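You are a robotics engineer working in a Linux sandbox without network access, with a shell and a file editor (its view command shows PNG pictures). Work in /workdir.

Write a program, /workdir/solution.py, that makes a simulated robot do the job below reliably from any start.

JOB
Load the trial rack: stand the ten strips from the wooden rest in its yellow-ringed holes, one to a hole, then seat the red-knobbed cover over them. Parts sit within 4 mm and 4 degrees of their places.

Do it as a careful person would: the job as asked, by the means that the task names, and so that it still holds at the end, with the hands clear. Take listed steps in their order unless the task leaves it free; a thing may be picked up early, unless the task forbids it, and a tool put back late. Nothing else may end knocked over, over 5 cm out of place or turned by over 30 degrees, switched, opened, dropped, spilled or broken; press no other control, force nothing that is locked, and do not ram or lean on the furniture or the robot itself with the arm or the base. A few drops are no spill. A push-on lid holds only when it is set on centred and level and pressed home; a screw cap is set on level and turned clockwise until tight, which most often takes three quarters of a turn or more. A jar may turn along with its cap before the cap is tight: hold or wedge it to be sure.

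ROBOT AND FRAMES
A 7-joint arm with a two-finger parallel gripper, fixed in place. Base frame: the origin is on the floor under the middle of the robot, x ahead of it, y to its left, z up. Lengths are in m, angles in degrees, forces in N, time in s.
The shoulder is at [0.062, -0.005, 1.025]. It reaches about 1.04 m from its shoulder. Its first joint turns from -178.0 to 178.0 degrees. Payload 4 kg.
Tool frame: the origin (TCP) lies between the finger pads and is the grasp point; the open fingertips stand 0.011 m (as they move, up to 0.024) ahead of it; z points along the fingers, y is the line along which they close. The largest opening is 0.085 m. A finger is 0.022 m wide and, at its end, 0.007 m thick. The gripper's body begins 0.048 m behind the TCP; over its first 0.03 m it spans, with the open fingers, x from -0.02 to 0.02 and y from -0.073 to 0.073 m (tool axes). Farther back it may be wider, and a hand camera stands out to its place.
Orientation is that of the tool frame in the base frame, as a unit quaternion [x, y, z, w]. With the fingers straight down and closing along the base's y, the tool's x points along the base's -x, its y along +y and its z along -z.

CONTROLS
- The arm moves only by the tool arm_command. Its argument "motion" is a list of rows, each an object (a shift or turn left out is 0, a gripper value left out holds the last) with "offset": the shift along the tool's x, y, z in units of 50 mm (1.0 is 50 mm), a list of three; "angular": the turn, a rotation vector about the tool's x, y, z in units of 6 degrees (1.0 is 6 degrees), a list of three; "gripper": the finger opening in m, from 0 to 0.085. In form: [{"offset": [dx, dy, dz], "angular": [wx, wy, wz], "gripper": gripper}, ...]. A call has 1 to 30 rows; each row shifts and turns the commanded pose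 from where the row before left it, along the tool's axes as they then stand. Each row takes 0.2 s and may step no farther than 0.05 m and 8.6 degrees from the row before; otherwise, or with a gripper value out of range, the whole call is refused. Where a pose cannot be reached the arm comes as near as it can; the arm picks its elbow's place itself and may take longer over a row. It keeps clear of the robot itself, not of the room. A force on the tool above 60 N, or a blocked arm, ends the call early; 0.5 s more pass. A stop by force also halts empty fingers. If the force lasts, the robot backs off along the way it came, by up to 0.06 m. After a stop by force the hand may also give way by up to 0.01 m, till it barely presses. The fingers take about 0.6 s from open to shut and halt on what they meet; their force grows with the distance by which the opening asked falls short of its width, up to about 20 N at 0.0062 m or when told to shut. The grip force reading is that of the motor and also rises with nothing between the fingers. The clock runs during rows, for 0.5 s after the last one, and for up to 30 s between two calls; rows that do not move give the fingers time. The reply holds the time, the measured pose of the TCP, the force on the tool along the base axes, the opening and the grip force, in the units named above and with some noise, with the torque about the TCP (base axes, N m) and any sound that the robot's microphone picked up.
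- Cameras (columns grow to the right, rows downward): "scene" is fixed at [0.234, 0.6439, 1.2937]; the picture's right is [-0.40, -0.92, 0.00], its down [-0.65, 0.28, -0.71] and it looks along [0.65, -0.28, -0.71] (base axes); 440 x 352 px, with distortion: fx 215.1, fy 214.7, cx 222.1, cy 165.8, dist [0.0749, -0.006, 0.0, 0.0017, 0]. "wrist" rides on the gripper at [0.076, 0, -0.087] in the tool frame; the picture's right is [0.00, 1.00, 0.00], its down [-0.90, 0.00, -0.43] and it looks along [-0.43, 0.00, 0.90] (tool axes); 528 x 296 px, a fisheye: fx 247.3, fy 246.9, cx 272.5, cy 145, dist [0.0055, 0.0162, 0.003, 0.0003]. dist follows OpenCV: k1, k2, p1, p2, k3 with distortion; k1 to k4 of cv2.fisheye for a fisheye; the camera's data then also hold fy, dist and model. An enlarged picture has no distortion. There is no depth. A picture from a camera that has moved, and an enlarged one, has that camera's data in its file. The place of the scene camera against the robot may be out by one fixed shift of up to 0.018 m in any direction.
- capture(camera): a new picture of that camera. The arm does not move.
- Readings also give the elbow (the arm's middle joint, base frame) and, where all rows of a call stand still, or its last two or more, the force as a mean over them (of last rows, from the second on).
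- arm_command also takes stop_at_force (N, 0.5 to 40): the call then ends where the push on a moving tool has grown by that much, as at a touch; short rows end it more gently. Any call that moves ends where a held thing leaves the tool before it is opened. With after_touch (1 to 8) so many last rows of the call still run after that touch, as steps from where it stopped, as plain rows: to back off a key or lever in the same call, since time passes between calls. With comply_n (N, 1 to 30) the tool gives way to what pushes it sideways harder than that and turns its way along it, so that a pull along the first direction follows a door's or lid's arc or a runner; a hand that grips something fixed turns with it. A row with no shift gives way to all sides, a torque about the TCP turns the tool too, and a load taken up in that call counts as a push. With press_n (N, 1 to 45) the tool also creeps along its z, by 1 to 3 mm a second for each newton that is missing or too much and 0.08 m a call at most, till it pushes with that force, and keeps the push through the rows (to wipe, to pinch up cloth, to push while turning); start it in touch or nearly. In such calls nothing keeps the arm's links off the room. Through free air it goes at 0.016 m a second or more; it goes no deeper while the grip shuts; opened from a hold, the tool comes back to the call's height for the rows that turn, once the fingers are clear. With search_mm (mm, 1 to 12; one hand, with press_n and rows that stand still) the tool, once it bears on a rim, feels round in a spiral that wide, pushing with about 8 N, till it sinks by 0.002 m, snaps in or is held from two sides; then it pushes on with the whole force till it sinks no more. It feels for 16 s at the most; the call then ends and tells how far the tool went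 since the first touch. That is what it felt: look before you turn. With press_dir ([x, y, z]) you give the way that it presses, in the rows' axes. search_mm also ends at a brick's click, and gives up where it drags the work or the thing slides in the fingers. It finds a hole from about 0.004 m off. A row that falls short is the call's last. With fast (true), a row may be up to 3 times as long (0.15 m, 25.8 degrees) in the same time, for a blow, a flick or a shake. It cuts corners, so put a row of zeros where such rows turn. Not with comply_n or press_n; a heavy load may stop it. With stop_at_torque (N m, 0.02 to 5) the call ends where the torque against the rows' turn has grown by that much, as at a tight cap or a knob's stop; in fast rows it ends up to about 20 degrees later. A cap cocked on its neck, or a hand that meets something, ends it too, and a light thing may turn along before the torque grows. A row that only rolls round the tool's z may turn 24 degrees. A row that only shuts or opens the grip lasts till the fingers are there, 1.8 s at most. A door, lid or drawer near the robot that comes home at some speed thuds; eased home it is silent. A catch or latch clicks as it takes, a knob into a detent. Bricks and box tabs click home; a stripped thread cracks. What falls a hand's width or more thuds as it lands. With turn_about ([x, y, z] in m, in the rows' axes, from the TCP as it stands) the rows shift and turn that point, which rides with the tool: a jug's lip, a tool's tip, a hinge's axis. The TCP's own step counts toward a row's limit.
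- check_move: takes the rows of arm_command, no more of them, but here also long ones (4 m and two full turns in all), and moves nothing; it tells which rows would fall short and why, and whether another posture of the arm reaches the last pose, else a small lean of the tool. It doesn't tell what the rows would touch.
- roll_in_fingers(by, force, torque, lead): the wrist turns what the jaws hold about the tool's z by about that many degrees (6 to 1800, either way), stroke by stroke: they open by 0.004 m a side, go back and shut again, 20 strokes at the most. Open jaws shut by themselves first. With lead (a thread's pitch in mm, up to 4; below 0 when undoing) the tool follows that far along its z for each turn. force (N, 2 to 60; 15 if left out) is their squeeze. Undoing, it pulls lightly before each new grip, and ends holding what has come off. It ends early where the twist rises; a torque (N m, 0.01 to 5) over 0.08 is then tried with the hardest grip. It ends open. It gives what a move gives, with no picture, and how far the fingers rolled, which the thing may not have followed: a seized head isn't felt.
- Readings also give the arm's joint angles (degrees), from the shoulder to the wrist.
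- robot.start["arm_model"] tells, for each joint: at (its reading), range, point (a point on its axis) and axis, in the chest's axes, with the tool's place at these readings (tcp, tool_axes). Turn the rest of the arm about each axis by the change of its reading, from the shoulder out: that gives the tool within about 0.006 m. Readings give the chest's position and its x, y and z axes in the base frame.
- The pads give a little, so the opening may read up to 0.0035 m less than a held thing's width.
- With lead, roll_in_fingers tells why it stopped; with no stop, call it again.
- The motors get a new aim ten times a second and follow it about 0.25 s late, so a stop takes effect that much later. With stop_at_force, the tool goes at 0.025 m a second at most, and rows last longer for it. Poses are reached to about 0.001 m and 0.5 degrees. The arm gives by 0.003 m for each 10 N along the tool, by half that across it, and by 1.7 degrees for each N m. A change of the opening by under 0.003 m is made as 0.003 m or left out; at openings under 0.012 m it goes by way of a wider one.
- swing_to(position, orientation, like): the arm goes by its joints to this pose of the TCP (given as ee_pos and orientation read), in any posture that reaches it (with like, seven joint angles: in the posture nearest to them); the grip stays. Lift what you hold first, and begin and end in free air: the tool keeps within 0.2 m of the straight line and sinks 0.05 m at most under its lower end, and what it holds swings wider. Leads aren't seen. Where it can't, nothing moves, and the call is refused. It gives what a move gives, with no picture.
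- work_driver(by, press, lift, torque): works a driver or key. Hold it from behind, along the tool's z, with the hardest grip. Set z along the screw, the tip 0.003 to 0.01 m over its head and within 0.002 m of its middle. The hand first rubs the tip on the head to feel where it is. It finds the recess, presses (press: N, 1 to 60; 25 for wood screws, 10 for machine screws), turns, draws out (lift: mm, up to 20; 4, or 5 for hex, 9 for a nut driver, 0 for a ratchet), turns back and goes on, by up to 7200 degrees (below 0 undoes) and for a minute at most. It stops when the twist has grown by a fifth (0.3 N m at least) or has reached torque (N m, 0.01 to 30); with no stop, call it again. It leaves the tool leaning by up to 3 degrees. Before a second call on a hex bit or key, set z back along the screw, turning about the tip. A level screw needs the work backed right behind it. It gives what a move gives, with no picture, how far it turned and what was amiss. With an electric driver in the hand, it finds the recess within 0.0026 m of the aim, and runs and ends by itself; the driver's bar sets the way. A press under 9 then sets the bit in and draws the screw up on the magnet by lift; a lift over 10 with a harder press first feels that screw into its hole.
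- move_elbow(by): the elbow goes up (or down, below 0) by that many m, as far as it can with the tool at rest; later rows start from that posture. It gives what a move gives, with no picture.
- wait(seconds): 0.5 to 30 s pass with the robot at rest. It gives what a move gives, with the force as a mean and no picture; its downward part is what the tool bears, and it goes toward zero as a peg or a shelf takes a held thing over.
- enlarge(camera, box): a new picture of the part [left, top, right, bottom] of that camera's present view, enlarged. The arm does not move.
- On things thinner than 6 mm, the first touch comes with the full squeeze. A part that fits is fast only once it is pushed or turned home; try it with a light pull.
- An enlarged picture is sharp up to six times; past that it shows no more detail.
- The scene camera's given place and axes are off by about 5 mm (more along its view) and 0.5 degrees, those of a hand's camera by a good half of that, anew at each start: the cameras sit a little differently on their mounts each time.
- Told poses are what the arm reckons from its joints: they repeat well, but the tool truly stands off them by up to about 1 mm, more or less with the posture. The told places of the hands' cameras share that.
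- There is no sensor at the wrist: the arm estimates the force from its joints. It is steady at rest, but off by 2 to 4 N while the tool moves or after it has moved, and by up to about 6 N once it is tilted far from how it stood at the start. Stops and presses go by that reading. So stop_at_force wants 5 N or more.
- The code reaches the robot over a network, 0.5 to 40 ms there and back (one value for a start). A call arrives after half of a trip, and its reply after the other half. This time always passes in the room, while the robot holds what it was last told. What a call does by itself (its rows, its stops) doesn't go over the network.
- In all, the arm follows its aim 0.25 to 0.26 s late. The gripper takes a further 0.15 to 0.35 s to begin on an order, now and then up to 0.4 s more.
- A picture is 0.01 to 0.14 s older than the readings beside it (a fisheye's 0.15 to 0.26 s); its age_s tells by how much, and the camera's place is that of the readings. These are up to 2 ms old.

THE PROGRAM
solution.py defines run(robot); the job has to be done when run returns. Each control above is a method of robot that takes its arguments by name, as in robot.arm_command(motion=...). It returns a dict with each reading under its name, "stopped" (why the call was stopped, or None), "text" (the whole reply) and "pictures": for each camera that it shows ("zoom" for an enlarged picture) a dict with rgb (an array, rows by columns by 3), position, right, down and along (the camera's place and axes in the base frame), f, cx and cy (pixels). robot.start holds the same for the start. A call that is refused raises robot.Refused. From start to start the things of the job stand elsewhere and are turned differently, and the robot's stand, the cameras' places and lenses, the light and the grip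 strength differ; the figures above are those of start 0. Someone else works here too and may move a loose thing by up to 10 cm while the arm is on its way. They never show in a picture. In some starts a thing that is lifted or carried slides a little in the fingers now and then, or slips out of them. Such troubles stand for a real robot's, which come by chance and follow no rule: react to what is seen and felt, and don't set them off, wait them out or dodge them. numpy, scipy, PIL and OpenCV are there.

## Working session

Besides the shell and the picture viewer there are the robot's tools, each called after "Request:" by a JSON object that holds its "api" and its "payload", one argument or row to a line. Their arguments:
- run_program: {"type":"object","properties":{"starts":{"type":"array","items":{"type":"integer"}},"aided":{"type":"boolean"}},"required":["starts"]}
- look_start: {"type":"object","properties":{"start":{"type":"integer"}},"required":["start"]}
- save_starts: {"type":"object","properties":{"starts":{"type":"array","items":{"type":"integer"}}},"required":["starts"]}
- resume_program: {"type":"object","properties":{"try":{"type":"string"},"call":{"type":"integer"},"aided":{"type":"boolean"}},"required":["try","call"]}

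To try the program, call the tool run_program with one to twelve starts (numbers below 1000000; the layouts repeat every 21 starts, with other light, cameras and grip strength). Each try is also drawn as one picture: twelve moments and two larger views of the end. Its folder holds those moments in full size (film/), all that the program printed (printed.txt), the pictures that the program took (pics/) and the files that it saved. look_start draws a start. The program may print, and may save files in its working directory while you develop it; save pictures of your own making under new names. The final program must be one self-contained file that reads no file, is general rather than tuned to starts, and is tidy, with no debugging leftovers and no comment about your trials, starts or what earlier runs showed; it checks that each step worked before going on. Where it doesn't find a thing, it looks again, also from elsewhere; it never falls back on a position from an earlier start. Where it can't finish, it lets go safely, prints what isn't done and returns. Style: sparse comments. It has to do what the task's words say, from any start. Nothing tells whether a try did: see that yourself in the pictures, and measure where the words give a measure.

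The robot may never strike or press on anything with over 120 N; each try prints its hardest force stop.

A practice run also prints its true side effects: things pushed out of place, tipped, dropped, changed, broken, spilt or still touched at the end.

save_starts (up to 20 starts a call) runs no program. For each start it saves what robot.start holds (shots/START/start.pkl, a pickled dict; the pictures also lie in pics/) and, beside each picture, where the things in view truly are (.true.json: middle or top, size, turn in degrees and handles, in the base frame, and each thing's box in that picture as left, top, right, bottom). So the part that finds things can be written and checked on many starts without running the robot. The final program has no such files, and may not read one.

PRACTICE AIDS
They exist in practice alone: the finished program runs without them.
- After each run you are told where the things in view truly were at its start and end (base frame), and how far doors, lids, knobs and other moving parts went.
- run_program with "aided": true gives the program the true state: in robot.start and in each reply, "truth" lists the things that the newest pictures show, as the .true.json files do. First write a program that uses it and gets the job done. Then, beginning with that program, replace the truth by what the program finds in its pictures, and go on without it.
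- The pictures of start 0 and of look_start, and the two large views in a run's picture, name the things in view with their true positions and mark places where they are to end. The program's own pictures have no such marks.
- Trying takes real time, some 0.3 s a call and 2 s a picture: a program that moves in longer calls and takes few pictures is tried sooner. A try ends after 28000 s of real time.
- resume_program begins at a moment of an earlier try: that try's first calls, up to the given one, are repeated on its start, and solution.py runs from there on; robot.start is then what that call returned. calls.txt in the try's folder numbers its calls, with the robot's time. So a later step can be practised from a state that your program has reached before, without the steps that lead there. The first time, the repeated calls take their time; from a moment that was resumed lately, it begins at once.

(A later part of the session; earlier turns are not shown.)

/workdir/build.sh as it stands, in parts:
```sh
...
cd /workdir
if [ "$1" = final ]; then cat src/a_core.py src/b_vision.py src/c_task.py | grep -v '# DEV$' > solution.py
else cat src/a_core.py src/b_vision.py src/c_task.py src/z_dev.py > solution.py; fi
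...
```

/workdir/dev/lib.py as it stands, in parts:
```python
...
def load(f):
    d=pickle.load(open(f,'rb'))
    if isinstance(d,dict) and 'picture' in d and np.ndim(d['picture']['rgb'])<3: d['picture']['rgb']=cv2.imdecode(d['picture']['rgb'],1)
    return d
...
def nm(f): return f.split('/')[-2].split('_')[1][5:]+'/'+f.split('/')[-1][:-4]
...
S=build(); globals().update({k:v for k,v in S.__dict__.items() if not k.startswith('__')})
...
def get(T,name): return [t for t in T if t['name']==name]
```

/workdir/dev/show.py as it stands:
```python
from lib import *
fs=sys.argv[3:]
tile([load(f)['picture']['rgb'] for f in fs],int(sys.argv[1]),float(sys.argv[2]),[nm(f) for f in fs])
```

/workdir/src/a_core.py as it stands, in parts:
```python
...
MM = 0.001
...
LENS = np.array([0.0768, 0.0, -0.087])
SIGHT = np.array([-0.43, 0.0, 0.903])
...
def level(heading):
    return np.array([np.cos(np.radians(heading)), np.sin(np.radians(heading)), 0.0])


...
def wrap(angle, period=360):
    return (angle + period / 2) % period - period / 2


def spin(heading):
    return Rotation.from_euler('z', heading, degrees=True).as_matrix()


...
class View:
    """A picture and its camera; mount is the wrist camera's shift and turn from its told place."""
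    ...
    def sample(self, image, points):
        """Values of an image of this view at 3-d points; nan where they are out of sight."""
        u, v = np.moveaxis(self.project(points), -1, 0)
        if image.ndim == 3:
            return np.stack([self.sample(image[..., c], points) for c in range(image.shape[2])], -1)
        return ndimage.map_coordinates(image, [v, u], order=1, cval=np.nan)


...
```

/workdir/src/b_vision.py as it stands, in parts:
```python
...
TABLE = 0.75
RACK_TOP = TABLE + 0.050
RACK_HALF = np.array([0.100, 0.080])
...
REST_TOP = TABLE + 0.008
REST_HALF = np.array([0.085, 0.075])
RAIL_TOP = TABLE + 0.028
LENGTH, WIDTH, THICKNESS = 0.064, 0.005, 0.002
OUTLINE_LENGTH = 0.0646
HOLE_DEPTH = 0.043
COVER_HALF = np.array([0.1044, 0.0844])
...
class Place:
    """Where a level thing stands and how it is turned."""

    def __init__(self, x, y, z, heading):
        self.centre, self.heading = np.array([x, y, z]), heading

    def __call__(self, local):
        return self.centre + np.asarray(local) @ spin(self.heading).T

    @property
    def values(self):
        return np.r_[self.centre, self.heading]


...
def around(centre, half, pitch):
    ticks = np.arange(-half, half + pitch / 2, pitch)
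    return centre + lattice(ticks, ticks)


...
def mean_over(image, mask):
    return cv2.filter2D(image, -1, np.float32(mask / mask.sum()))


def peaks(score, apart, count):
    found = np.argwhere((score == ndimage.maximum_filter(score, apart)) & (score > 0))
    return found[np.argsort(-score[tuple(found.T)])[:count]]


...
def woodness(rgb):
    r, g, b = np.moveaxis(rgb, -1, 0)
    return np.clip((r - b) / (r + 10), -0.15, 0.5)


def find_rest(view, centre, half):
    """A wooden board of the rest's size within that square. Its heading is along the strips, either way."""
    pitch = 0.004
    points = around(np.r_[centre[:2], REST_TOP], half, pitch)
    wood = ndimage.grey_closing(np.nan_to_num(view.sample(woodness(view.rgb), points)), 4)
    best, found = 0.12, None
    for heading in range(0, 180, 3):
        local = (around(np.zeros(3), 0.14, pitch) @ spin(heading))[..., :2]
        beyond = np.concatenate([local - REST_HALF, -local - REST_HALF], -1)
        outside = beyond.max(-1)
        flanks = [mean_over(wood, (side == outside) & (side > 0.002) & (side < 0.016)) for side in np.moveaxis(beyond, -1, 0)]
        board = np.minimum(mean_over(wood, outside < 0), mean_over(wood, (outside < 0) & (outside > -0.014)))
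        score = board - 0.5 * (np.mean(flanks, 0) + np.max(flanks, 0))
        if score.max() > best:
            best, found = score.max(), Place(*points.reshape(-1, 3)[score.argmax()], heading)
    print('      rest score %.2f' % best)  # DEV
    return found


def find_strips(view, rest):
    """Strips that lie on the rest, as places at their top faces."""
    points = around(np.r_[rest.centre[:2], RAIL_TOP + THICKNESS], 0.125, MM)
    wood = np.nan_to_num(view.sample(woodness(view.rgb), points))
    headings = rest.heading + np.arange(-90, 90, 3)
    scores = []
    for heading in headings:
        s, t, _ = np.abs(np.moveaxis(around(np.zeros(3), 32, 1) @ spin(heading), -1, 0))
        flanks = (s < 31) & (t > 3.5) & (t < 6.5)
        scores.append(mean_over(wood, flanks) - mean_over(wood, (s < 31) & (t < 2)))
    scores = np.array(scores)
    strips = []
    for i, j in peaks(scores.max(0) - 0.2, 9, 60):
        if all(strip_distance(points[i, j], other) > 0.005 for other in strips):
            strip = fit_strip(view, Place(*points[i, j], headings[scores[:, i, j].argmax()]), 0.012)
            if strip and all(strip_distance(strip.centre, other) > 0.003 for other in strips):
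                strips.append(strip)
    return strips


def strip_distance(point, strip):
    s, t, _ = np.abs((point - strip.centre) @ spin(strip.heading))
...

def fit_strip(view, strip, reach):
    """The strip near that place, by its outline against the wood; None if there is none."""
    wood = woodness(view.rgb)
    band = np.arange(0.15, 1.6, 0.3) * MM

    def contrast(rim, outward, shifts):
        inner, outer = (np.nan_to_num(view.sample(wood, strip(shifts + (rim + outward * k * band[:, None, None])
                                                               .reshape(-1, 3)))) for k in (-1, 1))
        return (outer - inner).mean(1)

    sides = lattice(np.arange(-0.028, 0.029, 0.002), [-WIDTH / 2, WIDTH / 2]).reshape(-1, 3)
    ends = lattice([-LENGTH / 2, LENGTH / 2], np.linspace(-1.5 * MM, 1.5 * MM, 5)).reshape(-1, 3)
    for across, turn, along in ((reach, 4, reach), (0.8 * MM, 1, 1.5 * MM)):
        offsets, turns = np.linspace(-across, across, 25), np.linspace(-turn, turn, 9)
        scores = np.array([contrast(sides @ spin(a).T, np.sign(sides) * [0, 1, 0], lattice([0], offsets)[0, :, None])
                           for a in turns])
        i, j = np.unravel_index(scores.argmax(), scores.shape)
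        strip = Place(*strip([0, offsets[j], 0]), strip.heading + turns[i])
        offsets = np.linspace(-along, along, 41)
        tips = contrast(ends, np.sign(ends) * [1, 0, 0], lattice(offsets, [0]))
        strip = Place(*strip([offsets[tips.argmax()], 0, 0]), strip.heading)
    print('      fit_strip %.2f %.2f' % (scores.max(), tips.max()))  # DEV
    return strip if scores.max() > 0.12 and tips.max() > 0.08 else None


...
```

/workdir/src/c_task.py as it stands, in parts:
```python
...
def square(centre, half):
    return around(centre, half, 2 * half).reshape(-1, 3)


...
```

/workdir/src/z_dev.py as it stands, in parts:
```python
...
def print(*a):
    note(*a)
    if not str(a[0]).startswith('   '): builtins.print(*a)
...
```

Request:
{"api": "run_program", "payload": {
  "starts": [130,131,135],
  "aided": true
}}

```text
start 130: the program ran to its end; ended at 326 s after 199 calls; force stops 0; side effects: none; picture: runs/022_start130/film.png
truly, at the start (base frame, m): trial rack middle [0.706, 0.271, 0.775], turned -98.0 degrees; test strip middle [0.632, 0.055, 0.779], turned 23.0 degrees; test strip middle [0.641, 0.029, 0.779], turned 20.0 degrees; test strip middle [0.648, 0.001, 0.779], turned 20.0 degrees; test strip middle [0.66, -0.024, 0.779], turned 18.0 degrees; test strip middle [0.668, -0.051, 0.779], turned 24.0 degrees; test strip middle [0.746, 0.039, 0.779], turned 23.0 degrees; test strip middle [0.753, 0.012, 0.779], turned 21.0 degrees; test strip middle [0.765, -0.014, 0.779], turned 18.0 degrees; trial cover middle [0.695, 0.538, 0.782], turned -110.0 degrees
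truly, at the end (base frame, m): trial rack middle [0.706, 0.271, 0.775], turned -98.0 degrees; test strip middle [0.632, 0.055, 0.779], turned 23.0 degrees; test strip middle [0.702, 0.293, 0.832], turned 97.0 degrees; test strip middle [0.648, 0.001, 0.779], turned 20.0 degrees; test strip middle [0.66, -0.024, 0.779], turned 18.0 degrees; test strip middle [0.668, -0.051, 0.779], turned 24.0 degrees; test strip middle [0.654, 0.235, 0.801], turned -29.0 degrees; test strip middle [0.694, 0.049, 0.771], turned 26.0 degrees; test strip middle [0.749, 0.028, 0.779], turned 11.0 degrees; test strip middle [0.751, 0.313, 0.789], turned -83.0 degrees; test strip middle [0.713, 0.319, 0.789], turned -83.0 degrees; trial cover middle [0.695, 0.538, 0.782], turned -110.0 degrees; wooden rest middle [0.697, 0.02, 0.764], turned -69.0 degrees; spare strip middle [0.916, 0.406, 0.755], turned 90.0 degrees; top-up tub middle [0.93, 0.4, 0.775], turned 88.0 degrees; spare strip middle [0.926, 0.408, 0.755], turned 93.0 degrees

start 131: the program ran to its end; ended at 429 s after 227 calls; force stops 0; side effects: none; picture: runs/022_start131/film.png
truly, at the start (base frame, m): trial rack middle [0.673, 0.165, 0.775], turned 89.0 degrees; test strip middle [0.595, -0.028, 0.779], turned 23.0 degrees; test strip middle [0.603, -0.054, 0.779], turned 20.0 degrees; test strip middle [0.611, -0.081, 0.779], turned 20.0 degrees; test strip middle [0.623, -0.107, 0.779], turned 18.0 degrees; test strip middle [0.631, -0.134, 0.779], turned 24.0 degrees; test strip middle [0.688, 0.008, 0.779], turned 19.0 degrees; test strip middle [0.696, -0.019, 0.779], turned 24.0 degrees; test strip middle [0.709, -0.044, 0.779], turned 23.0 degrees; test strip middle [0.716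, -0.071, 0.779], turned 21.0 degrees; test strip middle [0.728, -0.097, 0.779], turned 18.0 degrees; trial cover middle [0.694, 0.474, 0.782], turned -111.0 degrees; wooden rest middle [0.66, -0.063, 0.764], turned -69.0 degrees
truly, at the end (base frame, m): trial rack middle [0.673, 0.165, 0.775], turned 89.0 degrees; test strip middle [0.595, -0.028, 0.779], turned 23.0 degrees; test strip middle [0.675, 0.168, 0.801], turned 78.0 degrees; test strip middle [0.564, 0.045, 0.751], turned -159.0 degrees; test strip middle [0.664, 0.168, 0.801], turned -109.0 degrees; test strip middle [0.643, -0.046, 0.771], turned -148.0 degrees; test strip middle [0.641, 0.201, 0.801], turned -145.0 degrees; test strip middle [0.635, 0.219, 0.789], turned -51.0 degrees; test strip middle [0.674, 0.218, 0.789], turned 85.0 degrees; trial cover middle [0.694, 0.474, 0.782], turned -111.0 degrees; wooden rest middle [0.66, -0.063, 0.764], turned -69.0 degrees; spare strip middle [0.916, 0.306, 0.755], turned 90.0 degrees; top-up tub middle [0.93, 0.3, 0.775], turned 88.0 degrees; spare strip middle [0.926, 0.308, 0.755], turned 93.0 degrees; spare strip middle [0.935, 0.293, 0.755], turned 92.0 degrees; spare strip middle [0.945, 0.282, 0.755], turned 90.0 degrees

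start 135: the program ran to its end; ended at 329 s after 189 calls; force stops 0; side effects: none; picture: runs/022_start135/film.png
truly, at the start (base frame, m): trial rack middle [0.637, 0.186, 0.775], turned -90.0 degrees; test strip middle [0.548, 0.028, 0.779], turned -6.0 degrees; test strip middle [0.543, 0.0, 0.779], turned -9.0 degrees; test strip middle [0.536, -0.027, 0.779], turned -8.0 degrees; test strip middle [0.535, -0.055, 0.779], turned -10.0 degrees; test strip middle [0.529, -0.083, 0.779], turned -5.0 degrees; test strip middle [0.646, 0.014, 0.779], turned -9.0 degrees; test strip middle [0.641, -0.013, 0.779], turned -5.0 degrees; test strip middle [0.64, -0.041, 0.779], turned -6.0 degrees; test strip middle [0.634, -0.069, 0.779], turned -8.0 degrees; test strip middle [0.632, -0.097, 0.779], turned -10.0 degrees; trial cover middle [0.606, 0.417, 0.782], turned -83.0 degrees; wooden rest middle [0.588, -0.034, 0.764], turned -98.0 degrees; flask cup middle [0.82, 0.525, 0.982], turned 90.0 degrees
truly, at the end (base frame, m): trial rack middle [0.637, 0.186, 0.775], turned -90.0 degrees; test strip middle [0.548, 0.028, 0.779], turned -6.0 degrees; test strip middle [0.547, 0.02, 0.781], turned -66.0 degrees; test strip middle [0.535, -0.027, 0.779], turned -9.0 degrees; test strip middle [0.535, -0.054, 0.779], turned -6.0 degrees; test strip middle [0.529, -0.083, 0.779], turned -5.0 degrees; test strip middle [0.677, 0.232, 0.789], turned -112.0 degrees; test strip middle [0.606, -0.023, 0.772], turned -16.0 degrees; test strip middle [0.637, 0.234, 0.789], turned -132.0 degrees; test strip middle [0.643, 0.169, 0.801], turned -64.0 degrees; test strip middle [0.567, -0.071, 0.772], turned 153.0 degrees; trial cover middle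 [0.606, 0.417, 0.782], turned -83.0 degrees; wooden rest middle [0.588, -0.034, 0.764], turned -98.0 degrees; spare strip middle [0.866, 0.306, 0.755], turned 90.0 degrees; top-up tub middle [0.88, 0.3, 0.775], turned 88.0 degrees; spare strip middle [0.876, 0.308, 0.755], turned 93.0 degrees
```

```bash
cd /workdir && cat > dev/t26.py <<'E'
import sys,re,glob,numpy as np
for f in sorted(glob.glob(sys.argv[1])):
    print(f); seen=set()
    for l in open(f):
        if 'DROP' in l: print(' ',l.strip())
        if 'STRAY?' in l:
            m=re.findall(r'-?\d+\.?\d*',l.split('?')[1]); v=tuple(map(float,m))
            if v[2] not in (779,789) or (v[2]==789 and v[4]!=90):
                k=(round(v[0]/4),round(v[1]/4),v[2])
                if k not in seen: print('        ->',v)
                seen.add(k)
E
python3 dev/t26.py 'runs/022*/log.txt'; python3 dev/show.py 3 1 $(for s in 130 131 135; do ls runs/022_start$s/v*_run.pkl | tail -3; done)
```

```text
runs/022_start130/log.txt
  140.3 DROP mode 0 [746.  39. 810.]
  165.3 DROP mode 1 [733.  64. 841.]
        -> (694.0, 49.0, 771.0, 26.0, 18.0)
  195.1 DROP mode 2 [712. 217. 931.]
        -> (654.0, 235.0, 801.0, -29.0, 180.0)
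  232.8 DROP mode 3 [702. 291. 930.]
        -> (702.0, 293.0, 832.0, 97.0, 90.0)
runs/022_start131/log.txt
  151.4 DROP mode 0 [708. -44. 810.]
  183.4 DROP mode 1 [696. -19. 901.]
        -> (643.0, -46.0, 771.0, -148.0, 161.0)
  225.9 DROP mode 2 [687. 163. 930.]
        -> (667.0, 210.0, 801.0, -72.0, 0.0)
  262.0 DROP mode 3 [686. 191. 924.]
        -> (686.0, 192.0, 832.0, 128.0, 90.0)
  292.5 DROP mode 0 [ 630. -134.  810.]
        -> (573.0, -147.0, 751.0, 86.0, 0.0)
  332.4 DROP mode 2 [653.  -2. 939.]
        -> (564.0, 45.0, 751.0, -159.0, 180.0)
  373.5 DROP mode 3 [686. 191. 861.]
        -> (675.0, 168.0, 801.0, 78.0, 180.0)
        -> (664.0, 168.0, 801.0, -109.0, 180.0)
        -> (641.0, 201.0, 801.0, -145.0, 0.0)
        -> (674.0, 218.0, 789.0, 85.0, 93.0)
  405.3 DROP mode 1 [610. -82. 940.]
        -> (564.0, -99.0, 757.0, -159.0, 168.0)
runs/022_start135/log.txt
  141.2 DROP mode 0 [641. -12. 810.]
        -> (606.0, -23.0, 772.0, -16.0, 21.0)
  167.3 DROP mode 1 [632. -96. 941.]
        -> (567.0, -71.0, 772.0, 153.0, 22.0)
  198.2 DROP mode 2 [673. 124. 930.]
        -> (643.0, 169.0, 801.0, -64.0, 0.0)
```

View /workdir/m1.png

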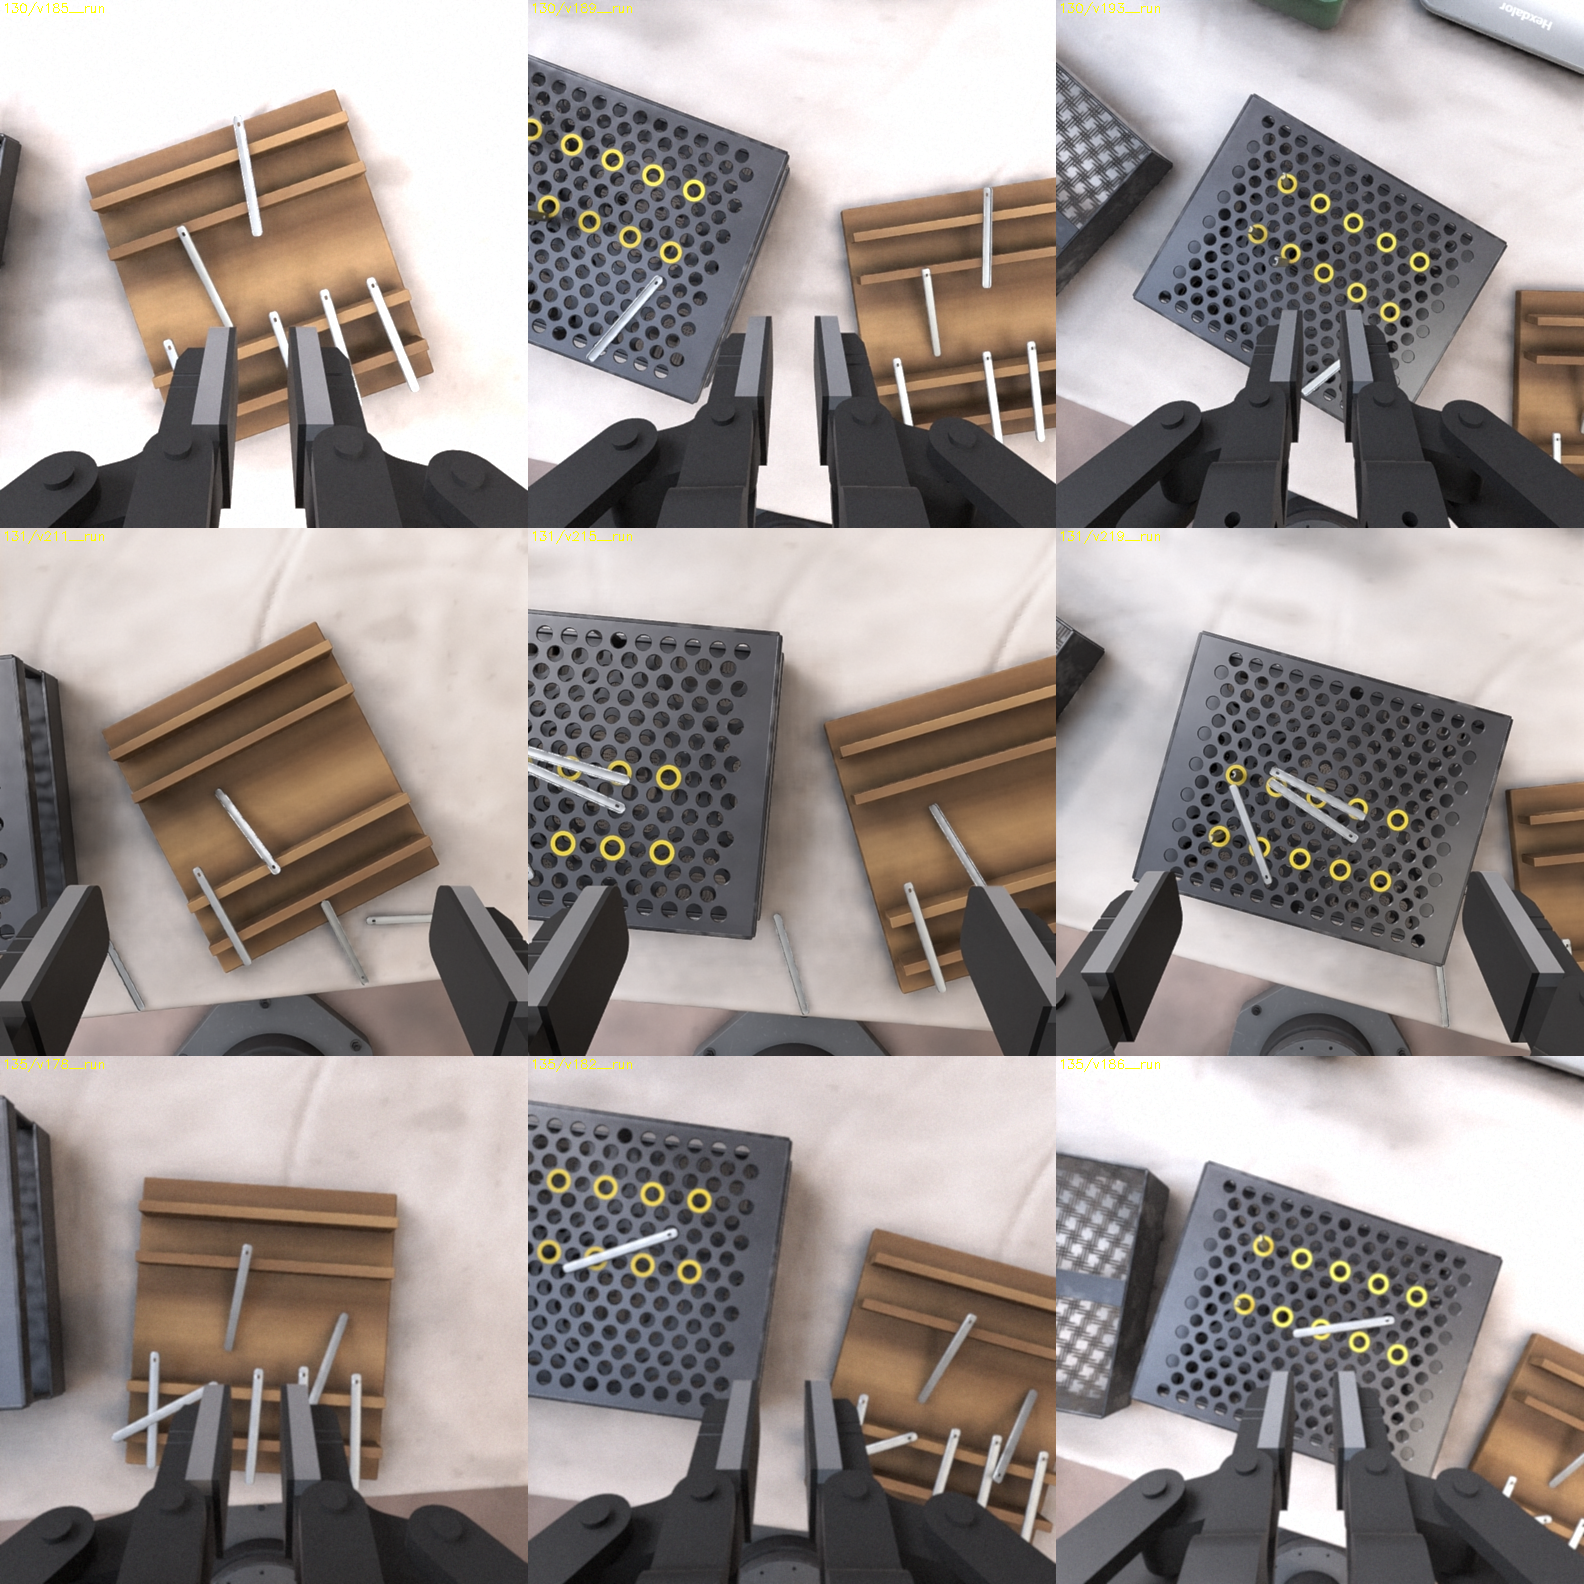

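```bash
cd /workdir && python3 - <<'E'
s=open('src/b_vision.py').read()
a=s.index('def find_rest('); b=s.index('def fit_strip(')
s=s[:a]+'''def find_rest(view, centre, half):
    """A wooden board of the rest's size within that square. Its heading is along the strips, either way."""
    pitch = min(half / 100, 0.005)
    points = around(np.r_[centre[:2], REST_TOP], half, pitch)
    wood = ndimage.grey_closing(np.nan_to_num(view.sample(woodness(view.rgb), points)), round(0.016 / pitch) | 1)
    best, found = 0.12, None
    for heading in range(0, 180, 3):
        local = (around(np.zeros(3), 0.14, pitch) @ spin(heading))[..., :2]
        beyond = np.moveaxis(np.concatenate([local - REST_HALF, -local - REST_HALF], -1), -1, 0)
        outside = beyond.max(0)
        flanks = [mean_over(wood, (side == outside) & (side > 0) & (side < 0.014)) for side in beyond]
        board = np.minimum(mean_over(wood, outside < 0), mean_over(wood, (outside < 0) & (outside > -0.014)))
        score = board - 0.5 * (np.mean(flanks, 0) + np.max(flanks, 0))
        if score.max() > best:
            best, found = score.max(), Place(*points.reshape(-1, 3)[score.argmax()], heading)
    print('      rest score %.2f' % best)  # DEV
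    return found


def find_strips(view, rest):
    """The strips that lie squarely on the rails, as places at their top faces."""
    points = around(np.r_[rest.centre[:2], RAIL_TOP + THICKNESS], 0.125, MM)
    wood = np.nan_to_num(view.sample(woodness(view.rgb), points))
    headings = rest.heading + np.arange(-15, 16, 3)
    scores = []
    for heading in headings:
        s, t, _ = np.abs(np.moveaxis(around(np.zeros(3), 32, 1) @ spin(heading), -1, 0))
        scores.append(mean_over(wood, (s < 31) & (t > 3.5) & (t < 6.5)) - mean_over(wood, (s < 31) & (t < 2)))
    scores = np.array(scores)
    strips = []
    for i, j in peaks(scores.max(0) - 0.2, 9, 60):
        if all(strip_distance(points[i, j], other) > 0.005 for other in strips):
            strip = fit_strip(view, Place(*points[i, j], headings[scores[:, i, j].argmax()]), 0.012)
            if strip and all(strip_distance(strip.centre, other) > 0.003 for other in strips):
                strips.append(strip)
    return [strip for strip in strips if abs(abs(rest.local(strip.centre)[0]) - SLOTS[-1, 0]) < 0.007]


def strip_distance(point, strip):
    s, t, _ = np.abs(strip.local(point))
    return np.hypot(max(s - LENGTH / 2, 0), t)


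def find_strays(view, points, headings):
    """Strip-shaped things on a surface given by a 0.5 mm grid of points, clearest first, headed toward their eyes."""
    patch = view.sample(view.rgb, points)
    light = ndimage.gaussian_filter(np.nan_to_num(patch).mean(2), 4)[..., None] + 12
    dx, dy = (np.nan_to_num(ndimage.gaussian_filter(patch, (0.8, 0.8, 0), order) / light)
              for order in ((1, 0, 0), (0, 1, 0)))

    def clarity(heading):
        slope = np.linalg.norm(dx * level(heading)[0] + dy * level(heading)[1], axis=-1)
        return np.float32(slope / (slope + 0.06))

    wood = np.nan_to_num(woodness(patch), nan=1)
    scores, eyes = [], []
    for heading in headings:
        s, t, _ = np.moveaxis(around(np.zeros(3), 44, 0.5) @ spin(heading), -1, 0)
        across, along = clarity(heading + 90), clarity(heading)
        sides = np.min([mean_over(across, (abs(s - at) < 9) & (abs(t - side) < 0.4))
                        for at in (-18, 0, 18) for side in (-2.4, 2.4)], 0)
        beyond = mean_over(across, (abs(abs(s) - 39) < 4) & (abs(abs(t) - 2.4) < 0.4))
        face = (abs(s) < 25) & (abs(t) < 1.2)
        ends = mean_over(along, (abs(abs(s) - 31.5) < 1.5) & (abs(t) < 1.5))
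        scores.append((sides - mean_over(along, face) + 0.5 * (ends - beyond)) * (mean_over(wood, face) < 0.22))
        eyes.append(np.subtract(*(mean_over(along, (abs(s - at) < 2) & (abs(t) < 1)) for at in (27, -27))) > 0)
    scores = np.array(scores)
    strays = []
    for i, j in peaks(scores.max(0) - STRAY_MIN, 15, 30):
        k = scores[:, i, j].argmax()
        if all(strip_distance(points[i, j], other) > 0.005 for other in strays):
            strays.append(Place(*points[i, j], headings[k] + 180 * (not eyes[k][i, j])))
            strays[-1].score = scores[k, i, j]  # DEV
    return strays


'''+s[b:]
s=s.replace('''    @property
    def values(self):''','''    def local(self, point):
        return (point - self.centre) @ spin(self.heading)

    @property
    def values(self):''')
s=s.replace("RAIL_TOP = TABLE + 0.028\n","RAIL_TOP = TABLE + 0.028\nSLOTS = np.array([[x, 0.028 * i, RAIL_TOP - REST_TOP] for x in (-0.05, 0.05) for i in range(-2, 3)])\nSTRAY_MIN = 0.1\n")
open('src/b_vision.py','w').write(s)
E
cat > dev/t27.py <<'E'
from lib import *
import time
S.print=lambda *a:None
def surface(points,rack,rest):
    points=points.copy(); points[...,2]=TABLE+THICKNESS
    points[np.all(np.abs(rest.local(points))[...,:2]<REST_HALF,-1),2]=REST_TOP+0.013
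    points[np.all(np.abs(rack.local(points))[...,:2]<RACK_HALF,-1),2]=RACK_TOP+THICKNESS
    return points
def job(f):
    d=load(f); v=View(d['picture'],d['mount']); rack=Place(*d['rack'])
    r=[t for g in sorted(glob.glob(f.rsplit('/',1)[0]+'/v*find_rest.pkl'))[:1] for t in get(load(g)['truth'],'wooden rest')][0]
    rest=Place(*r['centre'][:2],REST_TOP,r['yaw']+90)
    p,R=d['pose']; c=p+R@(LENS+SIGHT*0.28)
    t0=time.time(); st=find_strays(v,surface(around(c,0.15,0.5*MM),rack,rest),np.arange(0,180,2)); dt=time.time()-t0
    T=[x for x in get(d['truth'],'test strip') if abs(x['tilt']-90)>30]
    row=[];hit=set()
    for s in st:
        e=[abs(s.local(np.array(x['centre']))[0])*0.25+abs(s.local(np.array(x['centre']))[1]) for x in T]
        if T and min(e)<0.009:
            x=T[int(np.argmin(e))]; hit.add(int(np.argmin(e)))
            if x['centre'][2]!=0.779: row.append('z%d:%.2f(%.0f,%.0f,%.0f)'%(x['centre'][2]*1e3,s.score,*(s.local(np.array(x['centre']))[:2]*1e3),wrap(s.heading-x['yaw'])))
        else: row.append('F%.2f@%d'%(s.score,s.centre[2]*1e3))
    return ' '.join([nm(f),'%.0fs'%dt,*row,'| missed',str([int(x['centre'][2]*1e3) for i,x in enumerate(T) if i not in hit and x['centre'][2]!=0.779])])
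from multiprocessing import Pool
cv2.setNumThreads(1)
print('\n'.join(Pool().map(job,sorted(glob.glob(sys.argv[1])))))
E
cd dev; nproc; python3 t27.py '/workdir/runs/022*/v*__run.pkl' | cut -c1-220
```

```text
2
130/v078__run 10s F0.45@771 F0.42@771 F0.39@771 F0.34@771 F0.32@752 F0.30@752 F0.29@771 F0.27@752 | missed []
130/v096__run 9s z771:0.89(1,1,0) F0.39@802 F0.33@771 F0.31@752 F0.29@771 F0.27@752 F0.25@752 F0.25@752 F0.25@752 F0.25@752 F0.25@752 F0.24@771 F0.24@752 | missed []
130/v114__run 10s F0.56@752 F0.56@752 F0.53@752 F0.46@752 F0.43@802 F0.41@752 F0.39@802 F0.39@802 F0.38@802 F0.38@802 F0.38@802 F0.37@802 F0.37@802 F0.36@802 F0.36@752 F0.35@752 F0.35@802 F0.35@802 F0.34@802 F0.34@802 F0
130/v133__run 10s F0.56@752 F0.50@752 F0.48@752 F0.47@752 F0.39@802 F0.37@802 F0.37@802 F0.36@802 F0.36@802 F0.36@752 F0.35@802 F0.34@802 F0.34@802 F0.34@802 F0.33@752 F0.33@802 F0.33@802 F0.33@802 F0.32@802 F0.32@802 F0
130/v185__run 9s z771:0.91(-1,0,2) F0.66@752 F0.65@752 F0.52@771 F0.50@771 F0.42@771 F0.38@771 F0.37@771 F0.37@752 F0.37@771 F0.36@752 F0.35@771 F0.34@752 F0.34@752 | missed [801]
130/v189__run 10s z771:0.97(2,0,-6) F0.76@752 F0.69@752 F0.64@752 F0.61@752 F0.61@752 z801:0.58(-4,0,-179) F0.49@752 F0.44@752 F0.40@802 F0.40@752 F0.37@802 F0.37@802 F0.36@802 z801:0.35(-22,3,141) F0.34@802 F0.34@802 | 
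130/v193__run 9s F0.66@752 F0.51@752 F0.44@802 z801:0.44(-23,1,-179) F0.44@752 F0.38@802 F0.37@802 F0.37@802 F0.36@802 F0.35@802 F0.35@802 F0.34@802 F0.34@802 F0.34@802 F0.34@802 F0.33@802 | missed [771]
131/v078__run 9s F0.53@802 F0.47@771 F0.40@771 F0.38@771 F0.28@752 F0.27@752 F0.27@752 F0.27@752 F0.26@771 F0.26@752 F0.25@752 F0.25@752 | missed []
131/v096__run 10s z771:0.82(-1,0,0) F0.48@771 F0.47@802 F0.36@802 F0.32@802 F0.32@802 F0.31@802 F0.30@752 F0.30@802 | missed []
131/v114__run 9s z801:0.82(1,-0,0) F0.62@752 F0.56@752 F0.50@752 F0.49@802 F0.43@802 F0.40@752 F0.38@802 F0.38@752 F0.38@802 F0.38@802 F0.37@802 F0.36@802 F0.36@802 F0.36@802 F0.35@802 F0.35@802 F0.35@802 F0.35@802 F0.35
131/v134__run 9s z801:0.82(2,0,0) F0.75@752 F0.41@802 F0.38@802 F0.37@802 F0.37@802 F0.37@802 F0.37@802 F0.37@802 F0.36@802 F0.36@802 F0.36@802 F0.36@802 F0.36@802 F0.35@802 F0.35@802 F0.35@802 F0.35@802 F0.35@802 F0.35@
131/v151__run 10s F0.65@752 z771:0.60(5,-1,174) F0.60@752 F0.59@771 z751:0.55(-4,1,-180) F0.44@752 F0.42@771 F0.42@752 F0.42@771 F0.37@752 F0.30@752 F0.27@752 F0.27@752 | missed [801]
131/v169__run 10s z771:0.84(-2,-0,2) F0.66@752 F0.64@771 F0.53@752 F0.51@771 z751:0.48(-5,-0,-176) F0.47@752 F0.42@771 F0.40@802 F0.40@771 F0.40@752 F0.40@802 F0.37@802 F0.36@802 F0.36@771 F0.35@802 F0.35@752 F0.34@802 F
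131/v189__run 10s F0.79@752 z801:0.75(-1,0,-1) z801:0.73(1,0,0) z801:0.69(2,-0,1) F0.39@802 F0.39@802 F0.39@802 F0.38@802 F0.38@802 F0.38@802 F0.37@802 F0.37@802 F0.37@802 F0.37@802 F0.36@802 F0.36@802 F0.35@802 F0.35@80
131/v207__run 10s z771:0.75(-5,0,-2) F0.68@752 z751:0.58(-4,0,-180) z757:0.52(0,-1,-1) F0.52@752 z751:0.48(15,-0,121) F0.47@771 F0.45@771 F0.45@752 F0.41@771 F0.40@771 F0.38@771 F0.35@771 F0.35@752 F0.34@752 F0.31@752 | 
131/v211__run 10s z771:0.85(-1,0,-2) F0.51@771 z757:0.48(1,-1,1) F0.43@771 F0.43@752 F0.41@771 F0.40@802 F0.39@771 F0.39@752 F0.38@752 F0.38@771 F0.35@771 z751:0.34(-20,3,-2) z751:0.32(-8,1,1) F0.32@771 | missed [801, 80
131/v215__run 10s F0.63@752 z771:0.63(-0,-0,-176) z801:0.59(-5,-0,-180) z801:0.58(-5,-0,1) z751:0.49(-1,0,-1) F0.45@802 F0.43@802 F0.40@802 F0.40@802 F0.39@802 F0.38@802 F0.38@802 F0.38@802 F0.38@802 F0.37@802 F0.37@802 
131/v219__run 10s z801:0.79(0,0,0) z801:0.78(-0,0,1) z801:0.67(1,-0,-1) F0.65@752 F0.42@802 F0.41@802 F0.39@802 F0.39@802 F0.38@752 F0.38@802 F0.38@802 F0.37@802 F0.37@802 z801:0.37(18,-2,-31) F0.37@752 F0.37@802 F0.37@8
135/v078__run 10s z772:0.57(-4,-1,-2) F0.34@752 F0.34@771 F0.32@771 F0.32@771 F0.31@771 F0.31@752 F0.31@752 F0.30@752 F0.27@752 F0.27@802 F0.25@752 F0.25@802 F0.25@752 | missed []
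135/v096__run 11s z772:0.76(1,1,1) z772:0.55(2,-2,6) F0.48@752 F0.42@771 F0.32@771 F0.32@752 F0.30@752 F0.29@752 F0.28@752 F0.28@752 F0.27@752 F0.27@752 F0.27@752 | missed []
135/v114__run 11s z801:0.81(1,-1,0) F0.55@802 F0.54@752 F0.47@752 F0.46@802 F0.37@802 F0.36@802 F0.36@752 F0.35@802 F0.35@802 F0.34@752 F0.34@802 F0.33@802 F0.33@802 F0.33@802 F0.33@752 F0.33@802 F0.32@802 F0.32@802 F0.3
135/v178__run 10s z772:0.76(-2,-1,2) z772:0.73(-3,-1,-177) F0.55@752 F0.46@771 F0.44@752 F0.40@771 F0.39@752 F0.36@771 F0.33@752 F0.33@752 F0.32@771 F0.31@771 F0.31@771 F0.29@752 F0.29@752 F0.28@771 F0.28@771 | missed [7
135/v182__run 11s z801:0.82(2,-1,0) z772:0.79(-2,-0,-8) F0.57@752 F0.52@752 z772:0.46(1,-0,17) F0.42@802 F0.40@771 F0.39@802 F0.39@752 F0.38@752 F0.37@802 F0.37@802 F0.37@802 F0.36@802 z781:0.35(17,-0,156) F0.35@802 F0.3
135/v186__run 11s z801:0.79(2,-1,0) F0.58@752 F0.52@752 F0.42@802 F0.40@802 F0.40@752 F0.40@752 F0.39@802 F0.38@802 F0.37@752 F0.37@752 F0.35@802 F0.35@802 F0.35@802 F0.34@802 F0.34@752 F0.34@802 F0.34@802 F0.34@752 F0.3
```

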